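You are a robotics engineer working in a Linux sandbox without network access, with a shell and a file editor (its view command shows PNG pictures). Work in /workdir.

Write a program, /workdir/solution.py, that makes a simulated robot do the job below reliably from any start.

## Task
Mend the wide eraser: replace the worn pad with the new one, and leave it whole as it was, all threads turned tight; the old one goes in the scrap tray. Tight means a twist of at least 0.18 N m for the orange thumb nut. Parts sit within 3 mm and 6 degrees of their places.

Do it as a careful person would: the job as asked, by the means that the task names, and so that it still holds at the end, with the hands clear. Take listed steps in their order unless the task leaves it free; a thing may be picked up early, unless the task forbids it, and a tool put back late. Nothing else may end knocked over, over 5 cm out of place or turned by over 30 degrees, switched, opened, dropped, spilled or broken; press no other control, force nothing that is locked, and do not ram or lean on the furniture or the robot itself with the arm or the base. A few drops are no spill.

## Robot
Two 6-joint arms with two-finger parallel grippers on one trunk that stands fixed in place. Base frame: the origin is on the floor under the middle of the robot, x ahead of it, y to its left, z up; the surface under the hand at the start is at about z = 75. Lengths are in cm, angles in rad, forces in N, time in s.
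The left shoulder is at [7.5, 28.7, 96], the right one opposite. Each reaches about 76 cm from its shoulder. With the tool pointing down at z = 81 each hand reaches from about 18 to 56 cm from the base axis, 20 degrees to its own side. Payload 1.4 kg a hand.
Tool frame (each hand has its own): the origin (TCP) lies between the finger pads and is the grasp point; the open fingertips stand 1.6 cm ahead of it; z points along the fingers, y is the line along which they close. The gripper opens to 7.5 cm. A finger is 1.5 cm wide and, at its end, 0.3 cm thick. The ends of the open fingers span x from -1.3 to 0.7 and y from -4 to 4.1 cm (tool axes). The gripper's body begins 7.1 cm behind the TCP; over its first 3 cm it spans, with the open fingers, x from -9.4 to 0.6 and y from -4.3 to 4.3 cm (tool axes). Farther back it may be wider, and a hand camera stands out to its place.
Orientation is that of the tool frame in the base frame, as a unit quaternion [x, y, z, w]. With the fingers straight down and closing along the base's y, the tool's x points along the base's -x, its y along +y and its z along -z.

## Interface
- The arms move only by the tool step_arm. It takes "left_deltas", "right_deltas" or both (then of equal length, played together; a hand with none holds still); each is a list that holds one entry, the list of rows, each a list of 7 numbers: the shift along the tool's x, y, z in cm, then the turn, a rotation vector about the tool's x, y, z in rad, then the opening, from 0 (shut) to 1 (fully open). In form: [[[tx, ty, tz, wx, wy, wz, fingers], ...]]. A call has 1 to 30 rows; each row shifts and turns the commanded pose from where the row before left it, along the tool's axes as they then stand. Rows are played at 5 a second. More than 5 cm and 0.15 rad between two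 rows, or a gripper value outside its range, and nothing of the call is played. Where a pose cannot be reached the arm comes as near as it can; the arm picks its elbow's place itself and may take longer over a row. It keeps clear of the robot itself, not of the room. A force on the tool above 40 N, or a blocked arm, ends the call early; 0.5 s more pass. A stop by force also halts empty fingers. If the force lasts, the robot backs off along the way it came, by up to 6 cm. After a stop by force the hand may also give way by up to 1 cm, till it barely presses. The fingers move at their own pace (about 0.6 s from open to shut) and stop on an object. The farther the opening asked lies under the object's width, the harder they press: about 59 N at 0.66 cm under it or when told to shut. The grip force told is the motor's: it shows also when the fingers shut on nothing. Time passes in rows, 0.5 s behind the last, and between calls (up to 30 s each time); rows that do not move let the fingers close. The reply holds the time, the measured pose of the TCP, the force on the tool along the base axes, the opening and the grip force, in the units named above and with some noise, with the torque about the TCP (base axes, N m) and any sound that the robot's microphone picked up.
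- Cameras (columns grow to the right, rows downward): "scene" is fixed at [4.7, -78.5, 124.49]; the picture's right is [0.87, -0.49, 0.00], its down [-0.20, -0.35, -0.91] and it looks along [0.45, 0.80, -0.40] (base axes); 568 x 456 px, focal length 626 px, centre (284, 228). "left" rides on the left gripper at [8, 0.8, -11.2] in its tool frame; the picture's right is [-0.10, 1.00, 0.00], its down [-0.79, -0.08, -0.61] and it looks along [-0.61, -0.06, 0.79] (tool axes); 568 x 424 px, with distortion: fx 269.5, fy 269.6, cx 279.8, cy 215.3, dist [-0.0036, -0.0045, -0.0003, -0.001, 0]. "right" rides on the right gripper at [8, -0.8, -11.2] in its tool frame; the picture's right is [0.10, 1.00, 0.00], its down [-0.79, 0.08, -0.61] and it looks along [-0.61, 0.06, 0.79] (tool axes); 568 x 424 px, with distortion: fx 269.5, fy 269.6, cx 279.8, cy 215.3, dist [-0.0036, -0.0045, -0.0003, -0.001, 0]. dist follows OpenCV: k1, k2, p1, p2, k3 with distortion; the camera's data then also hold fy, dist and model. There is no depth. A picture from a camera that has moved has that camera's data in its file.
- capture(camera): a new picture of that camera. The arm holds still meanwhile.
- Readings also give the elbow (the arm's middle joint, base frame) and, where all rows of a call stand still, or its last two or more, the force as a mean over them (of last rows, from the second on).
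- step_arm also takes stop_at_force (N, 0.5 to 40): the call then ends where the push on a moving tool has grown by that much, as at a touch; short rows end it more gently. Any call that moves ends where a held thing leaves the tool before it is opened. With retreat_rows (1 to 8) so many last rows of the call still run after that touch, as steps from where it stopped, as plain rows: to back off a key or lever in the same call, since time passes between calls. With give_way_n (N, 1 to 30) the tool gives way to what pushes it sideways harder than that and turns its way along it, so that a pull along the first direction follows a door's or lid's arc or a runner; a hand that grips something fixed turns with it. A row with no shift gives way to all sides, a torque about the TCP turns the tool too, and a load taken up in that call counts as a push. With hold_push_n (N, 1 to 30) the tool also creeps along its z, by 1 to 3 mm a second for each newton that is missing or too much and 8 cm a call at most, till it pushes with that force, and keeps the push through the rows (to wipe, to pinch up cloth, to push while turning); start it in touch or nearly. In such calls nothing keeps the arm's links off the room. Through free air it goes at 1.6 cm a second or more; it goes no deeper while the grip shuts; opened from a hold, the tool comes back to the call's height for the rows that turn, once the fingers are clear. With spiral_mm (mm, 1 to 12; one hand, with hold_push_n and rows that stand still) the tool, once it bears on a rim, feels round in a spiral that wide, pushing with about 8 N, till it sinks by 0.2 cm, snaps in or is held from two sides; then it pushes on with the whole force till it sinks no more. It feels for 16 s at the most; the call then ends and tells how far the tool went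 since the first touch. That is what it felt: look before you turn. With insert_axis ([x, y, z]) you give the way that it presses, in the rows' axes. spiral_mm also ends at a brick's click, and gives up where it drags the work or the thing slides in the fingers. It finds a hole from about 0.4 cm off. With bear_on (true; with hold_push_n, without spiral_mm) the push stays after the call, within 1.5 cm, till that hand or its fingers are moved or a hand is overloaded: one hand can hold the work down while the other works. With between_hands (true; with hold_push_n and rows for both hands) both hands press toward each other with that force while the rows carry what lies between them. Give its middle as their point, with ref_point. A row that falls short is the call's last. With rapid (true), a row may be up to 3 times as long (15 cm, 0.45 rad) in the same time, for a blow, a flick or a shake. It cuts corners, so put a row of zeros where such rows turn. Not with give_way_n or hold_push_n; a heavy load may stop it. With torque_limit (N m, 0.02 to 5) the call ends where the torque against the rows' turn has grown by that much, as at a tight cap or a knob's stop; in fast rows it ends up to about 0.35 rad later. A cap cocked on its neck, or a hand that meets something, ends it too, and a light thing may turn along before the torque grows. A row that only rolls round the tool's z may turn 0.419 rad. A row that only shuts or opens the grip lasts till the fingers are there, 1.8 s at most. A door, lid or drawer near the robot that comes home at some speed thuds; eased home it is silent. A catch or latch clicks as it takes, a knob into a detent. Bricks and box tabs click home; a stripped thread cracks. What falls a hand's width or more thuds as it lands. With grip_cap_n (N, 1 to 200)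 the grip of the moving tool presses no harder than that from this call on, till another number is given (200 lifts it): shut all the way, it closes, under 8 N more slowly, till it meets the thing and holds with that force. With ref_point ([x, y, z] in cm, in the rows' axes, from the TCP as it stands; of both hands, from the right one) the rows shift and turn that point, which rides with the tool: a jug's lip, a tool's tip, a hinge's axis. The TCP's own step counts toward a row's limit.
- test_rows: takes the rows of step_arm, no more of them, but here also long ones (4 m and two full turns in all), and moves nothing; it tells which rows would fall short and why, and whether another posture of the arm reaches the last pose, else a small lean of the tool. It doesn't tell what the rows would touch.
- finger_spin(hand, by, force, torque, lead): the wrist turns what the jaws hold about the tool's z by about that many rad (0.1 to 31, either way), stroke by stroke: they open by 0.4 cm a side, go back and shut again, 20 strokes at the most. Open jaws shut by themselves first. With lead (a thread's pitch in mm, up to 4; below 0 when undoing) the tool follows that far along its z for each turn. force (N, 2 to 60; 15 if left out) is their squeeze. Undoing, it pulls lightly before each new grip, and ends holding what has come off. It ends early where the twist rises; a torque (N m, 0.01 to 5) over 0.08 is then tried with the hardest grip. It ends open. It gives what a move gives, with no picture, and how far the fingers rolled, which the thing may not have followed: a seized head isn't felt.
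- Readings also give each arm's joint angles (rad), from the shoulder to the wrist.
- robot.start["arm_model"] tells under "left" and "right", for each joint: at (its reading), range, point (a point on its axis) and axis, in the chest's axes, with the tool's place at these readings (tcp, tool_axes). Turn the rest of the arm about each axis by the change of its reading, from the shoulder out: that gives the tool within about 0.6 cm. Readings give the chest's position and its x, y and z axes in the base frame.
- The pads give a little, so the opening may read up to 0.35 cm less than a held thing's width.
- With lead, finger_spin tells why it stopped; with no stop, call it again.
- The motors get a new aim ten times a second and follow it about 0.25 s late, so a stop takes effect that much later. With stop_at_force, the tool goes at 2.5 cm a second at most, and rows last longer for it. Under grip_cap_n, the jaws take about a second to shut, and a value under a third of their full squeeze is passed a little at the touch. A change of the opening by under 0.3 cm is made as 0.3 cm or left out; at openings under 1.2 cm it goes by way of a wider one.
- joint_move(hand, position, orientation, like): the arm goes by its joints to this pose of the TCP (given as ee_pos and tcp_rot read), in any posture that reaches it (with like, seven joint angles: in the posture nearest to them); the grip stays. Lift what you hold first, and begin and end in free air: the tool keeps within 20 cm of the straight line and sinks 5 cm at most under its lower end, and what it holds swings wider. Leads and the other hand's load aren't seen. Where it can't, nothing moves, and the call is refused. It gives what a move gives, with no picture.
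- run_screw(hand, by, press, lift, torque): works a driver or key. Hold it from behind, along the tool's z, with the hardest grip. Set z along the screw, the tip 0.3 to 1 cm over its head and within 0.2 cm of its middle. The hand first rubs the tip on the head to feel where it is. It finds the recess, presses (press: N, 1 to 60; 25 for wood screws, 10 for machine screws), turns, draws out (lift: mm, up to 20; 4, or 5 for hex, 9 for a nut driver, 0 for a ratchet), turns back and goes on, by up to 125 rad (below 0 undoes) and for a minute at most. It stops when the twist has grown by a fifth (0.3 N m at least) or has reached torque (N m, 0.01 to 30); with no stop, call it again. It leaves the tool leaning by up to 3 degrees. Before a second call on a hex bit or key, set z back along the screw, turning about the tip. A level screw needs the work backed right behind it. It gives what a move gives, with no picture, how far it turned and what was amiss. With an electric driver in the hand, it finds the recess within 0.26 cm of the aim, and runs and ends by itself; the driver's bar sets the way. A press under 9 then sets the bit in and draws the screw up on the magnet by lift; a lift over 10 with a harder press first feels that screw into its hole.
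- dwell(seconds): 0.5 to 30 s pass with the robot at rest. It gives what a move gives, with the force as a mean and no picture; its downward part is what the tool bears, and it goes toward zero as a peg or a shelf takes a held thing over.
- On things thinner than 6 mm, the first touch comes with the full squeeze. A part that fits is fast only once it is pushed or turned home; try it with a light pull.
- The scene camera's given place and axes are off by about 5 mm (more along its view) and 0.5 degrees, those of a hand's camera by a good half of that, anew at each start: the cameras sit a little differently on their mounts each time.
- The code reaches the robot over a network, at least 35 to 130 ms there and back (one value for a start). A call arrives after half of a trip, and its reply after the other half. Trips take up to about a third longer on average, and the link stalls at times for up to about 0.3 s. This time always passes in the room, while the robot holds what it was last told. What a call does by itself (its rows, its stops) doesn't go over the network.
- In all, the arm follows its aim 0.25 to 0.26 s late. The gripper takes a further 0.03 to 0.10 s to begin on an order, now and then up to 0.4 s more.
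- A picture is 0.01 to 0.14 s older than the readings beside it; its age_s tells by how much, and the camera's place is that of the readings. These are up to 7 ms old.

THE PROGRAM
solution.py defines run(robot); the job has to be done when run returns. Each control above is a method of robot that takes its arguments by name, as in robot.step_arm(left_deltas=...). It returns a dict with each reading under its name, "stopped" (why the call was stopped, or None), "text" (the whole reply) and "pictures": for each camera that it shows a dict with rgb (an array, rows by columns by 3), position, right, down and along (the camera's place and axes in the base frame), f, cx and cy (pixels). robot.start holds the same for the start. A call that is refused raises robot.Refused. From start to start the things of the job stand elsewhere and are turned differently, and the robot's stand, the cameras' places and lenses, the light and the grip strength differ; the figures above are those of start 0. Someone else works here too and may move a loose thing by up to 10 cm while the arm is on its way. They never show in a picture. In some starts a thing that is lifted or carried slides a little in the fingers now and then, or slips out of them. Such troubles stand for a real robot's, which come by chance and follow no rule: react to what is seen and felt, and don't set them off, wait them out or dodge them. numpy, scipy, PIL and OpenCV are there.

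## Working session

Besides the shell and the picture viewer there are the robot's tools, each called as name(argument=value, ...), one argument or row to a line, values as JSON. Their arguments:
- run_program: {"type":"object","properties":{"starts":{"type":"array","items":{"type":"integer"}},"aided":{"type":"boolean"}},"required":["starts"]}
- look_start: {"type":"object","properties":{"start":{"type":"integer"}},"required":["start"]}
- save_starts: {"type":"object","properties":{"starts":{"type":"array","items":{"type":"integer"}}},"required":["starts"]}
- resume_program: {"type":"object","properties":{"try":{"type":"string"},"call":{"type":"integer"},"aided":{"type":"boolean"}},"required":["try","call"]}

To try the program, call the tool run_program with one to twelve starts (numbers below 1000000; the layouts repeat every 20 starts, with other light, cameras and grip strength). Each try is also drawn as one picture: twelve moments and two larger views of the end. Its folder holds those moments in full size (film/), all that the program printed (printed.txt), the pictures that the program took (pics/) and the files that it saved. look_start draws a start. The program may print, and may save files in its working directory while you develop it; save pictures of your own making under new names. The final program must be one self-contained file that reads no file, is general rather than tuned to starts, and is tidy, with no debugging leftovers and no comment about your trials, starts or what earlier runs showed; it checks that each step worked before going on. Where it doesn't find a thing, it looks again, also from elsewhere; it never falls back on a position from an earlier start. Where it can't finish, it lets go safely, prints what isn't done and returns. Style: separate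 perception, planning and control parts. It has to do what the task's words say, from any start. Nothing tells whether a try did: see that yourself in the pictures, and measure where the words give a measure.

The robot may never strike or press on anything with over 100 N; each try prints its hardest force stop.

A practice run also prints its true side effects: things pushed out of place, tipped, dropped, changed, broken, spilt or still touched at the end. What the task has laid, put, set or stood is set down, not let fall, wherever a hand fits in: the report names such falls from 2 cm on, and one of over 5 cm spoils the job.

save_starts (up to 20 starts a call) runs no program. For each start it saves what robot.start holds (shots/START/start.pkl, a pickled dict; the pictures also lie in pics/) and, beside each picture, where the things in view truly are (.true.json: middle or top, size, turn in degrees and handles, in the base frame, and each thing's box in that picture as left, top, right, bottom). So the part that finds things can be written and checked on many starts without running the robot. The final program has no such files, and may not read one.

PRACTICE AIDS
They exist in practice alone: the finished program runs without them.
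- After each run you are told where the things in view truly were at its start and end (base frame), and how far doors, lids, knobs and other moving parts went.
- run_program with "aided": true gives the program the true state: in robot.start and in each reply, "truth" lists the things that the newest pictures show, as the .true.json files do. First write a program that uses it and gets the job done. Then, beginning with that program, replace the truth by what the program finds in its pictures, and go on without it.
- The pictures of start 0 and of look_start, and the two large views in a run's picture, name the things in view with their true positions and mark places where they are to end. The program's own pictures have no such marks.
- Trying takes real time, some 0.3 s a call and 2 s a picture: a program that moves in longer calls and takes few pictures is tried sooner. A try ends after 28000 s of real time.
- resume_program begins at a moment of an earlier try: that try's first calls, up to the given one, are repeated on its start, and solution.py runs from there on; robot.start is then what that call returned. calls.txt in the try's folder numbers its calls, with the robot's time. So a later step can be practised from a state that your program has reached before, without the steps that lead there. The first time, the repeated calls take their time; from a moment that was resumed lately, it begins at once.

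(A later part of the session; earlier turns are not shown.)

```bash
cd /workdir; cat src/f_world.py src/g_plan.py
```

```text
# ======================================================================================
# Perception: what is known of the room
# ======================================================================================


class Link:
    """The way to the robot; it keeps the newest readings."""

    def __init__(self, robot):
        self.robot, self.reply = robot, robot.start

    def call(self, control, **arguments):
        self.reply = getattr(self.robot, control)(**arguments)
        return self.reply

    def ask(self, control, **arguments):
        return getattr(self.robot, control)(**arguments)["text"]

    def picture(self, camera):
        return self.robot.capture(camera=camera)["pictures"][camera]

    def read(self, side, name):
        return self.reply[f"{side}_{name}"]

    def reading(self, side):
        return pose(self.read(side, "ee_pos"), Rotation.from_quat(self.read(side, "tcp_rot")).as_matrix())


@dataclass(eq=False)
class Thing:
    """A thing with its pose on what holds it: the eraser, the board, a hand, or None if unknown."""
    kind: Kind
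    seat: np.ndarray = None
    holder: str = None
    placed: np.ndarray = None
    doubt: np.ndarray = None
    faintest: float = 0.42

    def put(self, holder, placed, doubt=None):
        self.holder, self.placed, self.doubt = holder, placed, doubt

    def seated(self):
        self.put("eraser", self.seat)
        return self

    @property
    def perched(self):
        """Whether it lies loose on or against other things."""
        return self.holder == "board" and self.doubt is PERCHED

    @property
    def lies_flat(self):
        return self.holder == "board" and not self.perched

    @property
    def fallen_over(self):
        return self.holder == "board" and self.doubt is FALLEN


@dataclass
class Match:
    """A fit together with what the estimate had expected of it."""
    fit: Fit
    guess: np.ndarray
    slopes: np.ndarray
    doubt: np.ndarray

    @property
    def change(self):
        return to_twist(inv(self.guess) @ self.fit.placed)

    @property
    def surprise(self):
        return np.sqrt(self.change @ np.linalg.solve(self.doubt, self.change))


ON_BOARD = doubt_of(0.5, 0.03, 0.004, 0.06)
JUST_FOUND = doubt_of(1.0, 0.03, 0.004, 0.25)
FALLEN = doubt_of(0.5, 0.03, 0.01, 0.15)
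PERCHED = doubt_of(0.4, 0.25, 0.07, 0.08)
IN_JAWS = np.diag(np.square([0.15, 0.03, 0.13, 0.005, 0.015, 0.005]))
SLID_IN_JAWS = np.diag(np.square([0.15, 0.03, 0.1, 0.005, 0.08, 0.005]))
PINCH = shift(z=1.1)
STRAYING = 12.0


class World:
    """Follows the hands, the eraser and its parts through the pictures."""

    def __init__(self, link):
        self.link, self.estimate = link, Estimate()
        self.nuts = [Thing(NUT, shift(x, 0, NUT_SEAT)).seated() for x in STUDS]
        self.washers = [Thing(WASHER, shift(x, 0, WASHER_SEAT)).seated() for x in STUDS]
        self.outer_pads = [Thing(NEW_PAD, shift(x, 0, PAD_SEAT)).seated() for x in POCKETS[::2]]
        self.frame = Thing(FRAME, shift(z=FRAME_SEAT)).seated()
        self.worn_pad, self.new_pad = Thing(WORN_PAD, shift(z=PAD_SEAT)).seated(), Thing(NEW_PAD, shift(z=PAD_SEAT))
        self.tray = Thing(TRAY)
        self.things = [*self.nuts, *self.washers, *self.outer_pads, self.frame, self.worn_pad, self.new_pad, self.tray]
        self.board, self.ground = None, np.zeros(GRID.shape[:2])
        self.eraser_known = self.eraser_in_view = False
        self.missed_by, self.faintest = None, 0.3
        self.tints, self.mounts = {}, {}
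        self.view = self.eye = None
        for side in SIDES:
            self.estimate.tie_to_reading(side, link.reading(side))
            self.mounts[side] = self.find_mount(side)

    def find_mount(self, side):
        """Where a camera truly sits on its hand, from how it sees the fingers."""
        view = self.develop(side, self.link.reply["pictures"][side])
        told = inv(self.link.reading(side)) @ view.camera
        outline = finger_outline(self.link.read(side, "opening"))
        fit = fit_outline(view, lambda _: outline, inv(told), carried(doubt_of(0.3, 0.3, 0.004, 0.004), inv(told)), 20)
        return inv(fit.placed) if fit.score > 0.5 else told

    def develop(self, camera, picture):
        self.view, self.eye = View(picture, self.tints.get(camera)), camera
        self.tints.setdefault(camera, self.view.board_tint)
        return self.view

    def tool(self, side, state=None):
        return self.estimate.true_tool(side, self.link.reading(side), state)

    def camera(self, state=None):
        """The true pose of the camera that took the newest picture."""
        return self.tool(self.eye, state) @ self.mounts[self.eye] if self.eye in SIDES else self.view.camera

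    @property
    def eraser(self):
        return self.estimate.eraser()

    def held_by(self, side):
        return next((thing for thing in self.things if thing.holder == side), None)

    def pose_of(self, thing):
        if thing.holder in SIDES:
            return self.tool(thing.holder) @ thing.placed
        return self.eraser @ thing.placed if thing.holder == "eraser" else thing.placed

    def lose(self, thing):
        """It is no longer known where a thing is, only where it last was."""
        thing.put(None, self.pose_of(thing))

    def eraser_solids(self, without=()):
        parts = [thing for thing in self.things if thing.holder == "eraser" and thing not in without]
        return BODY.solids() + [solid for part in parts for solid in part.kind.solids(*part.placed[[0, 2], 3].round(1))]

    def bodies(self, without=(), hands=True):
        """All that is known to be there, as (solids, pose) pairs."""
        bodies = [(thing.kind.solids(), self.pose_of(thing)) for thing in self.things
                  if thing not in without and (thing.holder == "board" or hands and thing.holder in SIDES)]
        if self.eraser_known and BODY not in without:
            bodies.append((self.eraser_solids(without), self.eraser))
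        if hands:
            bodies += [(gripper_solids(round(self.link.read(side, "opening"), 1)), self.tool(side)) for side in SIDES]
            bodies.append((PLINTH, np.eye(4)))
        return bodies

    def hiding(self, *without):
        """What may hide a thing in the newest picture, in its camera's frame."""
        back = inv(self.camera())
        return [(solids, back @ placed) for solids, placed in self.bodies(without)]

    def match(self, solids, place, doubt, others, **options):
        """Fit solids that should lie at place(state), give or take doubt."""
        guess, slopes = self.estimate.linearise(lambda state: inv(self.camera(state)) @ place(state))
        doubt = doubt + slopes @ self.estimate.doubt @ slopes.T
        if self.eye not in SIDES:
            doubt = doubt + doubt_of(0.8, 0.6, 0.01, 0.01)
        return Match(best_fit(self.view, solids, guess, doubt, others, **options), guess, slopes, doubt)

    def take_in(self, match):
        self.estimate.absorb(match.slopes, match.doubt, match.change, match.fit.doubt)

    def look(self, camera):
        """Take a picture and learn from it where the hand, what it holds and the eraser are."""
        self.study(camera, self.link.picture(camera))

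    def study(self, camera, picture):
        self.develop(camera, picture)
        if camera in SIDES:
            self.estimate.age(camera, self.link.reading(camera))
            self.follow_held()
        self.eraser_in_view = self.follow_eraser() if self.eraser_known else self.find_eraser(0.58)
        if self.eraser_in_view:
            self.eraser_known, self.missed_by = True, None
        for thing in self.things:
            if camera in SIDES and thing.holder == "board" and self.shows_bare_board_for(thing) and self.follow(thing) is False:
                self.lose(thing)

    def shows_bare_board_for(self, thing):
        spots = np.mgrid[-1:1:9j, -1:1:9j, 0:1].reshape(3, -1).T * (np.array(thing.kind.size) / 2 + 0.6)
        seen = apply(inv(self.camera()) @ thing.placed, spots)
        pixels, distances = self.view.project(seen), norm(seen, axis=1)
        if seen[:, 2].min() < 5 or distances.max() > 35 or not self.view.holds(pixels).all():
            return False
        bare = is_shade(self.view.shades[tuple(pixels.astype(int).T[::-1])], "board")
        return (bare & (cast(self.hiding(thing), unit(seen)).min(axis=0) > distances)).mean() > 0.96

    def match_eraser(self, **options):
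        return self.match(self.eraser_solids(), self.estimate.eraser, 1e-8 * np.eye(6), self.hiding(BODY), **options)

    def follow_eraser(self):
        """Tells whether the eraser shows clearly; if it is not quite where it was, it is sought more widely."""
        self.estimate.loosen_eraser(0.02, 0.001)
        match, before = self.match_eraser(tries=4), copy.deepcopy(self.estimate)
        score, support, spread = match.fit.score, match.fit.support, np.sqrt(np.trace(match.doubt[:2, :2]))
        if score < 0.56 and support > 90:
            self.estimate.loosen_eraser(0.7, 0.06)
            wider = self.match_eraser(tries=12)
            if wider.fit.score > max(score + 0.08, 0.52) and wider.fit.support > 70:
                self.take_in(wider)
                return True
            self.estimate.restore(before)
        if score < 0.52 and support > 30 and self.find_eraser(max(score + 0.12, 0.52)):
            return True
        if score > np.interp(spread, (0.3, 0.7, 1.5), (0.36, 0.44, 0.55)) and support > 30:
            self.take_in(match)
            return True
        if self.eye in SIDES and support > 100 and (score < self.faintest or spread > 0.8):
            self.missed_by = self.eye
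        return False

    def find_eraser(self, least):
        """Search the whole picture for a fit of the eraser that scores at least so much."""
        before, found = copy.deepcopy(self.estimate), []
        for place in likely_places(self.view, self.camera(), BODY, self.hiding(BODY), 2):
            for along in (0.0, -2.0, 2.0):
                half_turns = np.round((yaw_of(before.eraser()) - yaw_of(place)) / np.pi)
                self.estimate.set_eraser(place @ flat(along, 0, 0, np.pi * half_turns), 1.5, 0.1)
                match = self.match_eraser(tries=4)
                if match.fit.score > least and match.fit.support > 120:
                    self.take_in(match)
                    found.append((match.fit, copy.deepcopy(self.estimate)))
                self.estimate.restore(before)
        if not found:
            return False
        fit, afresh = max(found, key=lambda entry: entry[0].merit)
        match = self.match_eraser(tries=0, start=fit.placed) if self.eraser_known else None
        if match and match.fit.score > fit.score - 0.04 and match.surprise < 4.5:
            self.take_in(match)
        else:
            self.estimate.restore(afresh)
            self.estimate.loosen_eraser(0.3, 0.01)
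            self.estimate.loosen_feet(0.5 * self.eraser_known)
        return True

    def glimpse_turn(self, side, tool):
        """How far the eraser has turned under a hand that is bent by a load and held near tool; None if unclear."""
        self.develop(side, self.link.picture(side))
        guess = inv(tool @ self.mounts[side]) @ self.eraser
        doubt = carried(doubt_of(0.15, 0.15, 0.03, 0.06), inv(tool @ PINCH) @ self.eraser)
        fit = best_fit(self.view, self.eraser_solids(), guess, doubt, self.hiding(BODY), 0.55, 12)
        return yaw_of(inv(guess) @ fit.placed) if fit.score > 0.42 else None

    def look_after_lift(self, side, earlier):
        """Like look; but it tells if the eraser has come up too, that is, still shows as it did earlier."""
        picture, held = self.link.picture(side), self.held_by(side)
        self.develop(side, picture)
        doubt = carried(doubt_of(0.15, 0.15, 0.07, 0.03), inv(held.placed) @ self.mounts[side] @ earlier)
        hanging = best_fit(self.view, self.eraser_solids(), earlier, doubt, self.hiding(BODY), tries=4)
        risen = (self.camera() @ hanging.placed @ held.seat)[2, 3] - (self.eraser @ held.seat)[2, 3]
        if risen > 0.6 and hanging.support > 60 and hanging.score > max(self.match_eraser(tries=4).fit.score + 0.1, 0.4):
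            return True
        self.study(side, picture)
        return False

    def grasped(self, thing, side, grip):
        """The jaws have centred and squared a thing, which was to be gripped with the tool at grip."""
        off = to_twist(inv(self.tool(side) @ PINCH) @ self.pose_of(thing) @ grip @ PINCH) * [1, 0, 1, 0, 1, 0]
        grasp = PINCH @ from_twist(off) @ inv(grip @ PINCH)
        thing.put(side, grasp, carried(IN_JAWS, inv(PINCH) @ grasp))

    def follow_held(self):
        """Refine how a thing lies in the fingers; only a clearly better fit tells that it has slid."""
        thing, mount = self.held_by(self.eye), self.mounts[self.eye]
        if thing is None:
            return
        down = np.append(self.tool(self.eye)[2, :3] * [1, 0, 1], np.zeros(3))
        firm, slid = (thing.doubt + carried(doubt, inv(PINCH) @ thing.placed)
                      for doubt in (IN_JAWS / 50, SLID_IN_JAWS + 0.5 ** 2 * np.outer(down, down)))
        guess, others = inv(mount) @ thing.placed, self.hiding(thing)
        fit = best_fit(self.view, thing.kind.solids(), guess, firm, others, tries=0)
        wider = best_fit(self.view, thing.kind.solids(), guess, slid, others, 0.7, 12) if fit.score < 0.7 else fit
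        if wider.score > max(fit.score + 0.13, 0.55) and wider.merit > fit.merit and Match(wider, guess, None, slid).surprise < 4:
            fit = wider
        if fit.score > 0.42:
            thing.placed, thing.doubt = mount @ fit.placed, fit.doubt

    def best_match(self, thing, places, doubt, least, tries=4):
        """The best fit of a loose thing near one of places that scores at least so much, or None."""
        kind, others = thing.kind, self.hiding(thing)
        matches = [self.match(kind.solids(), lambda _, place=place: place, carried(doubt, pose(rotation=place[:3, :3])), others, tries=tries)
                   for place in places]
        matches = [match for match in matches if match.fit.score >= least and match.fit.support > 14 + 4 * kind.size[0]
                   and not self.has_twin_at(thing, self.camera() @ match.fit.placed)]
        return max(matches, key=lambda match: match.fit.merit, default=None)

    def better_match(self, thing, match, places, doubt, lead):
        """The best fit near one of many rough places if it is lead times as good as match, and else match."""
        rival = self.best_match(thing, places, doubt, 0.3, 0)
        rival = rival and self.best_match(thing, [self.camera() @ rival.fit.placed], doubt, 0.52, 8)
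        return rival if rival and (not match or rival.fit.merit > lead * match.fit.merit) else match

    def follow(self, thing):
        """Find a loose thing in the newest picture: where it was, or else anywhere.

        Tells whether it shows; None means that its place is hidden."""
< truncated lines 311-487 >
... joints).min(axis=-1)


def pressing(side, joints, force):
    """The joint angles to ask for, so that the soft arm at joints bears straight down with a force."""
    drops = [(tool_at(side, joints + step) @ PINCH - tool_at(side, joints) @ PINCH)[2, 3] for step in 1e-5 * np.eye(6)]
    return joints - force * np.array(drops) / 1e-3 / JOINT_STIFFNESS


# ======================================================================================
# Planning: which hand does what, and along which way
# ======================================================================================


@dataclass
class Move:
    """A hand, its grip on a thing, and the pose to which it brings the thing."""
    side: str
    grip: np.ndarray
    goal: np.ndarray


@dataclass
class Sweep:
    """The headings between which a hand can turn a nut."""
    side: str
    tilt: float
    low: float
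    high: float


@dataclass
class Goals:
    """Poses that a thing may be brought to, with what speaks against each."""
    poses: np.ndarray
    costs: np.ndarray


class Planner:
    def __init__(self, world):
        self.world = world
        self.reserved, self.mishaps = [], []

    def terrain(self, spare, *without, extra=()):
        return Terrain([*self.world.bodies(without, hands=False), *extra], self.world.board, spare)

    def strain(self, side, tools, margin=0.04):
        """What speaks against each tool pose, earlier mishaps there too; infinite where the arm cannot take it."""
        joints, spare = self.world.estimate.true_joints(side, tools)
        slack = np.min([joint_slack(joints), spare / 6, body_clearance(tools) / 12], axis=0)
        cost = 0.03 / np.maximum(slack, 0.01) + 0.1 * np.abs(joints[..., 5]) + (np.maximum(spare - 24, 0) / 12) ** 2
        for mishap in (tool for hand, tool in self.mishaps if hand == side):
            apart, turned = spacing(tools, mishap), norm(tools[..., :3, :3] - mishap[:3, :3], axis=(-2, -1))
            cost = cost + 0.6 * np.exp(-(apart / 3) ** 2 - (turned / 0.6) ** 2)
        return np.where(slack > margin, cost, np.inf)

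    def joints(self, side, tool):
        """The joint readings for a true tool pose; where the wrist lacks range the tool leans outward."""
        for _ in range(15):
            joints, spare = self.world.estimate.true_joints(side, tool)
            lack = max(joints[3] - JOINT_RANGE[3, 1] + 0.025, (0.2 - spare) / 10)
            if lack < 0.002:
                break
            axis = rot(Z * bearing_of(side, place_of(tool))) @ -Y
            tool = pose(place_of(tool), rot(axis * min(0.4 * lack, 0.08)) @ tool[:3, :3])
        return np.clip(joints, JOINT_RANGE[:, 0] + 0.02, JOINT_RANGE[:, 1] - 0.02)

    def glide(self, side, start, end, step, swing=0.12):
        """Poses from start to end, straight in space and turning the way that the wrist can."""
        change = joints_for(side, end)[0] - joints_for(side, start)[0]
        turned = SIDES[side] * (change[5] - change[0])
        turned += wrap(heading_of(end) - heading_of(start) - turned)
        lean = rotvec((rot(Z * turned) @ start[:3, :3]).T @ end[:3, :3])
        way = place_of(end) - place_of(start)
        count = int(np.ceil(max(norm(way) / step, (abs(turned) + norm(lean)) / swing, 1e-6)))
        return np.array([pose(place_of(start) + s * way, rot(Z * s * turned) @ start[:3, :3] @ rot(s * lean))
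                         for s in np.linspace(0, 1, count + 1)])

    def route(self, side, end, opening):
        """Poses that take the hand over all that stands on its way; what it carries is kept low."""
        start, load = self.world.tool(side), self.world.held_by(side)
        points = hand_points(round(opening, 1))
        if load:
            points = np.vstack([points, apply(load.placed, underside(load.kind))])
        line = self.glide(side, start, end, 1.3 if load else 3.5, 0.1 if load else 0.25)
        for _ in range(3):
            line[1:-1, 0, 3] += np.maximum(1.0 - body_clearance(line[1:-1]), 0)
        needed = (1.3 if load else 1.5) - self.terrain(1.3 if load else 2.5).headroom(line, points)
        if not load:
            needed = np.maximum(needed, BOARD_Z + 7.0 - apply(line, points)[..., 2].min(axis=1))
        heights = np.pad(line[:, 2, 3] + needed, 1, "edge")
        heights = np.max([heights[:-2], heights[1:-1], heights[2:], line[:, 2, 3] * (not load)], axis=0)
        heights = np.minimum(np.maximum.accumulate(np.maximum(heights, [start[2, 3]] + [0] * (len(line) - 1))),
                             np.maximum.accumulate(np.maximum(heights[::-1], [end[2, 3]] + [0] * (len(line) - 1)))[::-1])
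        line[:, 2, 3] = heights
        corners = [start, *line, end]
        return [tool for a, b in zip(corners, corners[1:]) if norm(a - b) > 0.01
                for tool in self.glide(side, a, b, 1.6 if load else 3.8, 0.3)[1:]]

    def rest_pose(self, side):
        return pose((23.0, 39.0 * SIDES[side], 100.0), facing(0.3 * SIDES[side]))

    def viewpoints(self, point, distance, sides):
        """Hands and poses from which a point shows clear of the fingers, the easiest first."""
        terrain, options = self.terrain(3.0), []
        for side, swing, tilt in itertools.product(sides, np.arange(-1.6, 1.7, 0.4), (0.0, 0.2, 0.4, -0.2)):
            axes = facing(bearing_of(side, point) + swing, tilt)
            tool = pose(point - axes @ apply(self.world.mounts[side], distance * unit(np.array([0, -0.3, 1])))[0], axes)
            tool[2, 3] = max(tool[2, 3], BOARD_Z + 10.0)
            cost = self.strain(side, tool) + abs(tilt)
            if np.isfinite(cost) and terrain.headroom(tool, hand_points(FULL_OPENING)) > 2.0:
                options.append((cost, side, tool))
        return [option[1:] for option in sorted(options, key=lambda option: option[0])]

    def sweeps(self, nut):
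        """Ways to turn a nut, those with the longest strokes first."""
        stud, terrain, options = place_of(self.world.eraser @ nut.seat), self.terrain(0.3, nut), []
        for side, tilt in itertools.product(SIDES, TILTS):
            headings = bearing_of(side, stud) + np.arange(-2.3, 2.35, 0.1)
            tools = np.array([pose(stud) @ grip_on(NUT, heading, tilt) for heading in headings])
            costs = self.strain(side, tools) + self.strain(side, raised(tools, 2.0))
            joints = self.world.estimate.true_joints(side, tools)[0]
            pressed = np.array([pressing(side, angles, PRESS) for angles in joints])
            usable = np.isfinite(costs) & (terrain.headroom(tools, hand_points(4.4)) > 0) & (joint_slack(pressed) > 0.03)
            run = longest_run(usable & (body_clearance(np.array([tool_at(side, angles) for angles in pressed])) > 0.5))[1:-1]
            if len(run) > 6:
                low, high = headings[run[[0, -1]]]
                options.append((4 / (high - low) + 2 * abs(tilt) + 0.5 * np.median(costs[run]), Sweep(side, tilt, low, high)))
        return [sweep for _, sweep in sorted(options, key=lambda option: option[0])]

    def effort(self, side, width, tools, terrains, lenient=False):
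        """What speaks against taking up or letting go of a thing so wide with the tool at each of tools."""
        margin, graze = (0.0, 0.45) if lenient else (0.04, 0.03)
        costs = self.strain(side, tools, margin) + 0.5 * self.strain(side, raised(tools, 4.5), margin) + 2.0 * is_blinded(tools)
        for terrain, play, cost in ((terrains[0], 0.0, np.inf), (terrains[0], LEAST_PLAY, np.inf),
                                    (terrains[0], PLAY, 3.0), (terrains[1], PLAY, 0.5)):
            usable = np.flatnonzero(np.isfinite(costs))
            costs[usable[terrain.headroom(tools[usable], hand_points(width + play)) < -graze]] += cost
        return costs

    def terrains(self, thing):
        """What a hand at a thing must keep clear of, and what it had better."""
        return self.terrain(0.35, thing), self.terrain(1.1, thing)

    def opening(self, thing, grip):
        """How far to open the fingers round a thing; less where there is little room."""
        terrain, width = self.terrain(0.35, thing), thing.kind.width_in(grip)
        wide, narrow = (terrain.headroom(self.world.pose_of(thing) @ grip, hand_points(width + play)) for play in (PLAY, LEAST_PLAY))
        return width + (LEAST_PLAY if wide < min(narrow, 0.0) - 0.3 else PLAY)

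    def takes(self, thing, terrains, shy, lenient):
        """The best grips on a thing for each hand and tilt, as (cost, hand, grip); cramped ones if there are no others."""
        start, takes = self.world.pose_of(thing), []
        for side, tilt in itertools.product(SIDES, TILTS):
            options = []
            for hold in thing.kind.holds:
                grips = grips_at(thing.kind, hold, tilt, shy)
                costs = self.effort(side, hold.width, start @ grips, terrains, lenient) + hold.cost + 2 * abs(tilt) + 0.3 * (tilt < 0)
                options += [(cost, side, grip) for cost, grip in zip(costs, grips) if np.isfinite(cost)]
            takes += sorted(options, key=lambda option: option[0])[:3]
        return takes if takes or lenient else self.takes(thing, terrains, shy, True)

    def moves(self, thing, goals, shy=0.0):
        """Ways to bring a thing to one of goals, the easiest first."""
        start, terrains, held, options = self.world.pose_of(thing), self.terrains(thing), thing.holder in SIDES, []
        for cost, side, grip in [(0.0, thing.holder, inv(thing.placed))] if held else self.takes(thing, terrains, shy, thing.perched):
            costs = cost + goals.costs + self.effort(side, thing.kind.width_in(grip), goals.poses @ grip, terrains, held)
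            costs += 0.05 * np.arccos(np.clip(goals.poses[:, :3, 0] @ start[:3, 0], -1, 1))
            options += [(costs[k], Move(side, grip, goals.poses[k])) for k in np.argsort(costs)[:3] if np.isfinite(costs[k])]
        return [move for _, move in sorted(options, key=lambda option: option[0])]

    def rightings(self, thing):
        """Ways to tip a fallen thing toward upright: the tool takes it leaning one way and lets go leaning the other."""
        kind, start, places, terrains, options = thing.kind, thing.placed, self.parking_goals(thing), self.terrains(thing), []
        pinch = place_of(start @ shift(z=0.68 * kind.size[2]))
        pinch[2] = max(pinch[2], BOARD_Z + 0.8)
        for side, swing, lean in itertools.product(SIDES, np.arange(12) * np.pi / 6, (0.6, -0.6)):
            tool = pose(pinch, facing(np.arctan2(start[1, 2], start[0, 2]) + swing, lean)) @ inv(PINCH)
            grip = inv(start) @ tool
            lie = kind.lying(facing(0, -lean) @ grip[:3, :3].T)
            if tilt_of(lie) < tilt_of(start) - 1.13:
                taking, leaving = (self.effort(side, kind.width_in(grip), tools, terrains, lenient)
                                   for tools, lenient in ((tool[None], True), (places.poses @ lie @ grip, False)))
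                costs = taking + leaving + places.costs - 0.5 * lean
                options += [(costs[k], Move(side, grip, places.poses[k] @ lie)) for k in np.argsort(costs)[:3] if np.isfinite(costs[k])]
        return [move for _, move in sorted(options, key=lambda option: option[0])]

    def is_free(self, thing, move):
        """Whether there is room at a move's goal for the thing and the hand."""
        hand = apply(move.grip, hand_points(thing.kind.width_in(move.grip) + LEAST_PLAY))
        return self.terrain(0.0, thing).headroom(move.goal, np.vstack([hand, underside(thing.kind)])) > -0.5

    def seat_goals(self, thing):
        yaws = [0.0] if thing.kind is FRAME else np.arange(0, 2 * np.pi - 0.01, thing.kind.symmetry)
        poses = np.array([self.world.eraser @ thing.seat @ turn(Z * yaw) for yaw in yaws])
        return Goals(poses, np.zeros(len(poses)))

    def tray_goals(self):
        spots = list(itertools.product((-2.0, 0.0, 2.0), (-1.5, 0.0, 1.5), [TRAY_FLOOR], np.arange(12) * np.pi / 6))
        return Goals(np.array([self.world.tray.placed @ flat(*spot) for spot in spots]), 0.25 * norm(np.array(spots)[:, :2], axis=1))

    def free_places(self, thing):
        """Where on the board there is room for a thing; the nearer to where it is, the better."""
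        start, kind, long = self.world.pose_of(thing), thing.kind, thing.kind is FRAME
        steps = np.linspace(-32, 32, 33)
        yaws = np.arange(-6, 7) * np.pi / 12 if long else np.arange(-6, 6) * np.pi / 6
        turned = np.array([flat(*start[:2, 3], BOARD_Z, yaw_of(start) + yaw) for yaw in yaws])
        shifts = np.array([shift(x, y) for x, y in itertools.product(steps, steps)])
        poses = (shifts[:, None] @ turned).reshape(-1, 4, 4)
        costs = 0.06 * norm(shifts[:, :2, 3], axis=1)[:, None] + 0.8 * long * np.abs(yaws)
        terrain = self.terrain(1.4, thing) if long else self.terrain(2.4, thing, extra=self.reserved)
        rims = apply(poses, underside(kind))
        free = (terrain.headroom(poses, underside(kind)) > -0.1) & (rims[..., 0].min(axis=1) > PLINTH_EDGE + 2)
        free &= self.world.over_edge(rims).max(axis=1) < (-1.0 if long else -3.0)
        for pad in (other for other in self.world.things if other is not thing and other.holder == "board"):
            if pad.kind in (NEW_PAD, WORN_PAD):
                free &= norm(rims[..., :2] - pad.placed[:2, 3], axis=-1).min(axis=1) > 5.0
        return Goals(poses[free], costs.ravel()[free] + 0.06 * np.maximum(PLINTH_EDGE + 10 - poses[free, 0, 3], 0))

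    def parking_goals(self, thing):
        places = self.free_places(thing)
        best = np.argsort(places.costs)[:1500]
        return Goals(places.poses[best], places.costs[best])

    def relay_goals(self, thing, goals):
        """Places on the board from which some hand can bring a thing on to goals."""
        places, terrains = self.free_places(thing), self.terrains(thing)
        onward = np.full(len(places.poses), np.inf)
        for side, tilt, hold in itertools.product(SIDES, TILTS[:4], thing.kind.holds):
            for grip in grips_at(thing.kind, hold, tilt)[::6 if thing.kind.round else 1]:
                last = (goals.costs + self.effort(side, hold.width, goals.poses @ grip, terrains)).min(initial=np.inf) + 2 * tilt
                if np.isfinite(last):
                    onward = np.minimum(onward, last + hold.cost + self.effort(side, hold.width, places.poses @ grip, terrains))
        return Goals(places.poses, 0.3 * places.costs + onward)

    def reserve_for(self, thing):
        """Keep a parking place free for a thing that has yet to come off."""
        moves = self.moves(thing, self.parking_goals(thing)) if thing.holder == "eraser" else []
        self.reserved = [(thing.kind.solids(), move.goal) for move in moves[:1]]


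def longest_run(flags):
    """The indices of the longest unbroken series of true flags."""
    runs = [list(group) for flag, group in itertools.groupby(range(len(flags)), lambda k: bool(flags[k])) if flag]
    return np.array(max(runs, key=len, default=[]), int)
```

```bash
cd /workdir; sed -n 305,402p src/f_world.py; cat src/e_kinematics.py
```

```text
        return rival if rival and (not match or rival.fit.merit > lead * match.fit.merit) else match

    def follow(self, thing):
        """Find a loose thing in the newest picture: where it was, or else anywhere.

        Tells whether it shows; None means that its place is hidden."""
        match = self.best_match(thing, [thing.placed], thing.doubt, 0.0) if thing.holder == "board" else None
        if thing.holder == "board" and not match:
            return None
        if not match or match.fit.score < 0.55:
            match = self.best_match(thing, self.places_for(thing), JUST_FOUND, max(0.56, match.fit.score + 0.1 if match else 0)) or match
        if thing.holder is None and thing.placed is not None and thing is not self.tray:
            match = self.better_match(thing, match, self.perches_for(thing), PERCHED, 1.25)
        doubtful = not match or match.fit.support > 50 and match.fit.score < (0.85 if thing.kind is NUT else 0.65)
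        if doubtful and thing.kind.falls and thing.placed is not None:
            match = self.better_match(thing, match, self.falls_for(thing, match), JUST_FOUND, 1.07)
        if not match or match.fit.score < thing.faintest:
            return False
        self.note_place(thing, match)
        return True

    def notice_strays(self, thing, placed):
        """Whether the newest picture shows that other things have come to lie near a place for a thing."""
        found = False
        for other in self.things:
            near, plainly_moved = (thing.kind.size[0] + other.kind.size[0]) / 2 + 5.0, 1.5 + 0.33 * other.kind.size[0]
            if other is not thing and other.holder in ("board", None) and spacing(other.placed, placed) < near + STRAYING:
                places = [place for place in self.places_for(other) if spacing(place, placed) < near and spacing(place, other.placed) > plainly_moved]
                match = self.best_match(other, places, JUST_FOUND, 0.58)
                if match and plainly_moved < spacing(self.camera() @ match.fit.placed, other.placed) < STRAYING:
                    self.note_place(other, match)
                    found = True
        return found

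    def has_twin_at(self, thing, placed):
        """Whether another thing of the same shape is known to lie at a pose."""
        twins = [other for other in self.things if other is not thing and other.holder and other.kind.size == thing.kind.size]
        return any(norm(place_of(self.pose_of(twin)) - place_of(placed)) < 0.75 * thing.kind.size[0] for twin in twins)

    def places_for(self, thing):
        places = likely_places(self.view, self.camera(), thing.kind, self.hiding(thing))
        turns = (0.0,) if thing.kind.round or thing.kind is FRAME else (0.0, np.pi / 2)
        return [place @ turn(Z * by) for place in places for by in turns if self.over_edge(place_of(place)) < 1]

    def falls_for(self, thing, match):
        """All the ways in which a thing may lie where it matches, or else where its colours show."""
        kind = thing.kind
        spots = [self.camera() @ match.fit.placed] if match and match.fit.score > 0.35 else self.places_for(thing)[::1 if kind.round else 2]
        middles = [spot @ shift(z=kind.size[2] / 2) for spot in spots]
        lies = [kind.lying(rot(Z * yaw) @ rot(fall)) for fall in ((0, 0, 0), *kind.falls)
                for yaw in np.arange(1 if kind.round and fall is not ON_RIM else 12) * np.pi / 6]
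        return [shift(*middle[:2, 3], self.floor_under(thing, middle)) @ lie for middle in middles for lie in lies]

    def perches_for(self, thing):
        terrain = Terrain(self.bodies([thing], hands=False), None, 0.0)
        height = NUT_FREE if thing.kind is NUT else thing.seat[2, 3]
        seats = [self.eraser @ shift(x, 0, height) for x in (STUDS if thing.kind.round else [thing.seat[0, 3]])]
        return seats + likely_perches(self.view, self.camera(), thing.kind, terrain, thing.placed)

    def note_place(self, thing, match):
        if thing is not self.tray and match.fit.score > 0.55:
            self.take_in(match)
        seen = self.camera() @ match.fit.placed
        floor, tilt = self.floor_under(thing, seen), tilt_of(seen)
        if thing.placed is not None and tilt < 1.2:
            change = yaw_of(seen) - yaw_of(thing.placed)
            seen = seen @ turn(Z * ((0 if thing.kind.round else wrap(change, np.pi)) - change))
        if tilt > 1.2:
            thing.put("board", raised(seen, floor + thing.kind.lying(seen[:3, :3])[2, 3] - seen[2, 3]), FALLEN)
        elif thing is self.tray or self.eye not in SIDES or seen[2, 3] < floor + 0.6 and tilt < 0.12:
            thing.put("board", flat(*seen[:2, 3], floor, yaw_of(seen)), ON_BOARD)
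        else:
            thing.put("board", seen, PERCHED)

    def floor_under(self, thing, placed):
        inside = thing is not self.tray and self.tray.holder and (np.abs((inv(self.tray.placed) @ placed)[:2, 3]) < (7, 6)).all()
        return BOARD_Z + TRAY_FLOOR if inside else BOARD_Z

    def in_tray(self, thing):
        return thing.lies_flat and self.floor_under(thing, thing.placed) > BOARD_Z

    def offset_from_seat(self, thing):
        """How a part that should be on the eraser lies against its place, or None if it does not show there."""
        doubt = doubt_of(0.03, 0.25, 0.01, 0.04) if thing.kind.round else doubt_of(0.1, 0.2, 0.05, 0.04)
        fit = self.match(thing.kind.solids(), lambda state: self.estimate.eraser(state) @ thing.placed, doubt,
                         self.hiding(thing), enough=0.75).fit
        if fit.score < 0.5 or fit.support < 12:
            return None
        return inv(self.eraser @ thing.placed) @ self.camera() @ fit.placed

    def map_board(self):
        shades = seen_from_above(self.view, self.camera(), 0.0, self.hiding())
        self.ground += 1.0 * is_shade(shades, "board") - is_shade(shades, "wood") - 0.3 * is_shade(shades, "grey")
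        self.board = board_place(np.clip(self.ground, -1, 1))

    def over_edge(self, points):
        """How far points lie outside the board."""
        return (np.abs(apply(inv(self.board), points)[..., :2]) - np.array(BOARD_SIZE) / 2).max(axis=-1)


# ======================================================================================
# Perception: where the hands truly are
# ======================================================================================

SIDES = {"left": 1, "right": -1}
JOINT_RANGE = np.array([[-2.583, 3.019], [-0.33, 2.059], [0.035, 3.054], [-1.536, 1.536],
                        [0.035, 3.107], [-2.059, 2.059]])
SHOULDER_OUT, UPPER_ARM, FOREARM, FOREARM_BEND, WRIST_LINK = 2.0, 26.4, 25.224, 0.2402, 7.4
WRIST_TO_TCP = np.array([4.4, 0.0, 16.63])


def arm_base(side):
    return np.array([6.0, 30.0 * SIDES[side], 96.0])


def arm_chain(side, joints):
    """The places of shoulder, elbow, forearm's end and wrist, and the tool's pose."""
    sign = SIDES[side]
    swivel = rot(Z * -sign * joints[0])
    pitches = np.cumsum(joints[1:4]) - [0, FOREARM_BEND, 0]
    links = [SHOULDER_OUT * X] + [length * np.array([np.sin(pitch), 0, np.cos(pitch)])
                                  for length, pitch in zip((UPPER_ARM, FOREARM, WRIST_LINK), pitches)]
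    points = arm_base(side) + np.cumsum(links, axis=0) @ swivel.T
    axes = swivel @ rot(Y * pitches[2]) @ rot(X * sign * (np.pi / 2 - joints[4])) @ rot(Z * -sign * joints[5])
    return points, pose(points[3] + axes @ WRIST_TO_TCP, axes)


def tool_at(side, joints):
    return arm_chain(side, joints)[1]


def joints_for(side, tool):
    """The joint angles for a tool pose or a stack of them, and the length that the arm has to spare."""
    sign = SIDES[side]
    wrist = place_of(tool) - tool[..., :3, :3] @ WRIST_TO_TCP - arm_base(side)
    outward = unit(wrist * [1, 1, 0])
    leftward = outward[..., [1, 0, 2]] * [-1, 1, 0]
    ahead, aside, along = (tool[..., :3, k] for k in range(3))
    pitch = np.arctan2(dot(along, outward), along[..., 2]) % (2 * np.pi)
    out = dot(wrist, outward) - SHOULDER_OUT - WRIST_LINK * np.sin(pitch)
    up = wrist[..., 2] - WRIST_LINK * np.cos(pitch)
    bend = np.arccos(np.clip((out ** 2 + up ** 2 - UPPER_ARM ** 2 - FOREARM ** 2) / (2 * UPPER_ARM * FOREARM), -1, 1))
    shoulder = np.arctan2(out, up) - np.arctan2(FOREARM * np.sin(bend), UPPER_ARM + FOREARM * np.cos(bend))
    elbow = bend + FOREARM_BEND
    level = np.cos(pitch)[..., None] * outward - np.sin(pitch)[..., None] * Z
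    joints = [-sign * np.arctan2(outward[..., 1], outward[..., 0]), shoulder, elbow, pitch - shoulder - elbow,
              np.arccos(np.clip(-sign * dot(along, leftward), -1, 1)), sign * np.arctan2(dot(aside, level), dot(ahead, level))]
    return np.stack(joints, axis=-1), UPPER_ARM + FOREARM - np.hypot(out, up)


class Estimate:
    """A Kalman filter for how each arm differs from its readings and for the eraser's place.

    An arm has joint offsets, sag at shoulder and elbow, a shift of its foot, and a small rest
    that holds only near the pose at which it was last seen."""

    ARM_DOUBT = np.array([0.02, 0.02, 0.025, 0.06, 0.05, 0.06, 0.012, 0.012, 1.2, 1.0, 0.6,
                          0.09, 0.09, 0.09, 0.003, 0.003, 0.002])
    OFFSETS, SAG, FOOT, REST = slice(0, 6), slice(6, 8), slice(8, 11), slice(11, 17)
    ERASER = slice(34, 37)

    def __init__(self):
        self.state = np.zeros(37)
        self.doubt = np.diag(np.square([*self.ARM_DOUBT, *self.ARM_DOUBT, 50.0, 50.0, 3.0]))
        self.last_seen = {}

    def restore(self, other):
        self.state, self.doubt = other.state.copy(), other.doubt.copy()

    def slots(self, side):
        return np.arange(17) + (0 if side == "left" else 17)

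    def joint_errors(self, arm, joints):
        forearm = FOREARM * np.sin(joints[..., 1] + joints[..., 2] - FOREARM_BEND)
        levers = np.stack([UPPER_ARM * np.sin(joints[..., 1]) + forearm - 35, forearm - 24], axis=-1) / 35
        return arm[self.OFFSETS] + (arm[self.SAG] * levers) @ np.eye(6)[1:3]

    def true_tool(self, side, reading, state=None):
        arm = (self.state if state is None else state)[self.slots(side)]
        joints = joints_for(side, reading)[0]
        return (pose(arm[self.FOOT]) @ tool_at(side, joints + self.joint_errors(arm, joints))
                @ from_twist(arm[self.REST]))

    def true_joints(self, side, tool):
        """The joint readings at which the tool is truly at a pose, and the arm's spare length."""
        arm = self.state[self.slots(side)]
        joints, spare = joints_for(side, pose(-arm[self.FOOT]) @ tool @ inv(from_twist(arm[self.REST])))
        return joints - self.joint_errors(arm, joints - self.joint_errors(arm, joints)), spare

    def eraser(self, state=None):
        x, y, yaw = (self.state if state is None else state)[self.ERASER]
        return flat(x, y, BOARD_Z, yaw)

    def set_eraser(self, placed, sideways, yaw):
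        self.state[self.ERASER] = placed[0, 3], placed[1, 3], yaw_of(placed)
        self.doubt[self.ERASER, :] = self.doubt[:, self.ERASER] = 0
        self.loosen_eraser(sideways, yaw)

    def loosen_eraser(self, sideways, yaw):
        self.doubt[self.ERASER, self.ERASER] += np.diag(np.square([sideways, sideways, yaw]))

    def loosen_feet(self, sideways):
        feet = np.concatenate([self.slots(side)[self.FOOT][:2] for side in SIDES])
        self.doubt[feet, feet] += sideways ** 2

    def age(self, side, reading):
        """Let the arm's small rest fade with the way that it has come since it was last seen."""
        way = to_twist(inv(self.last_seen.get(side, reading)) @ reading)
        self.last_seen[side] = reading
        kept = 0.97 * np.exp(-np.hypot(norm(way[:3]) / 15, norm(way[3:]) / 1.2) ** 1.5)
        rest = self.slots(side)[self.REST]
        self.state[rest] *= kept
        self.doubt[rest, :] *= kept
        self.doubt[:, rest] *= kept
        self.doubt[rest, rest] += (1 - kept ** 2) * self.ARM_DOUBT[self.REST] ** 2

    def linearise(self, predict):
        """A pose that follows from the state, with the slopes of its twist."""
        expected = predict(self.state)
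        moved = inv(expected) @ np.array([predict(state) for state in self.state + 1e-6 * np.eye(len(self.state))])
        return expected, np.array([*place_of(moved).T, moved[:, 2, 1], moved[:, 0, 2], moved[:, 1, 0]]) / 1e-6

    def absorb(self, slopes, expected_doubt, change, remaining_doubt):
        gain = self.doubt @ slopes.T @ inv(expected_doubt)
        self.state = self.state + gain @ change
        self.doubt = self.doubt - gain @ (expected_doubt - remaining_doubt) @ gain.T
        self.doubt = (self.doubt + self.doubt.T) / 2

    def tie_to_reading(self, side, reading):
        """Take in that the fingertips lie within some millimetres of where they are read."""
        expected, slopes = self.linearise(lambda state: self.true_tool(side, reading, state))
        slopes = slopes[:3]
        before = slopes @ self.doubt @ slopes.T
        after = inv(inv(before) + np.eye(3) / 0.6 ** 2)
        self.absorb(slopes, before, after @ place_of(inv(expected) @ reading) / 0.6 ** 2, after)
```

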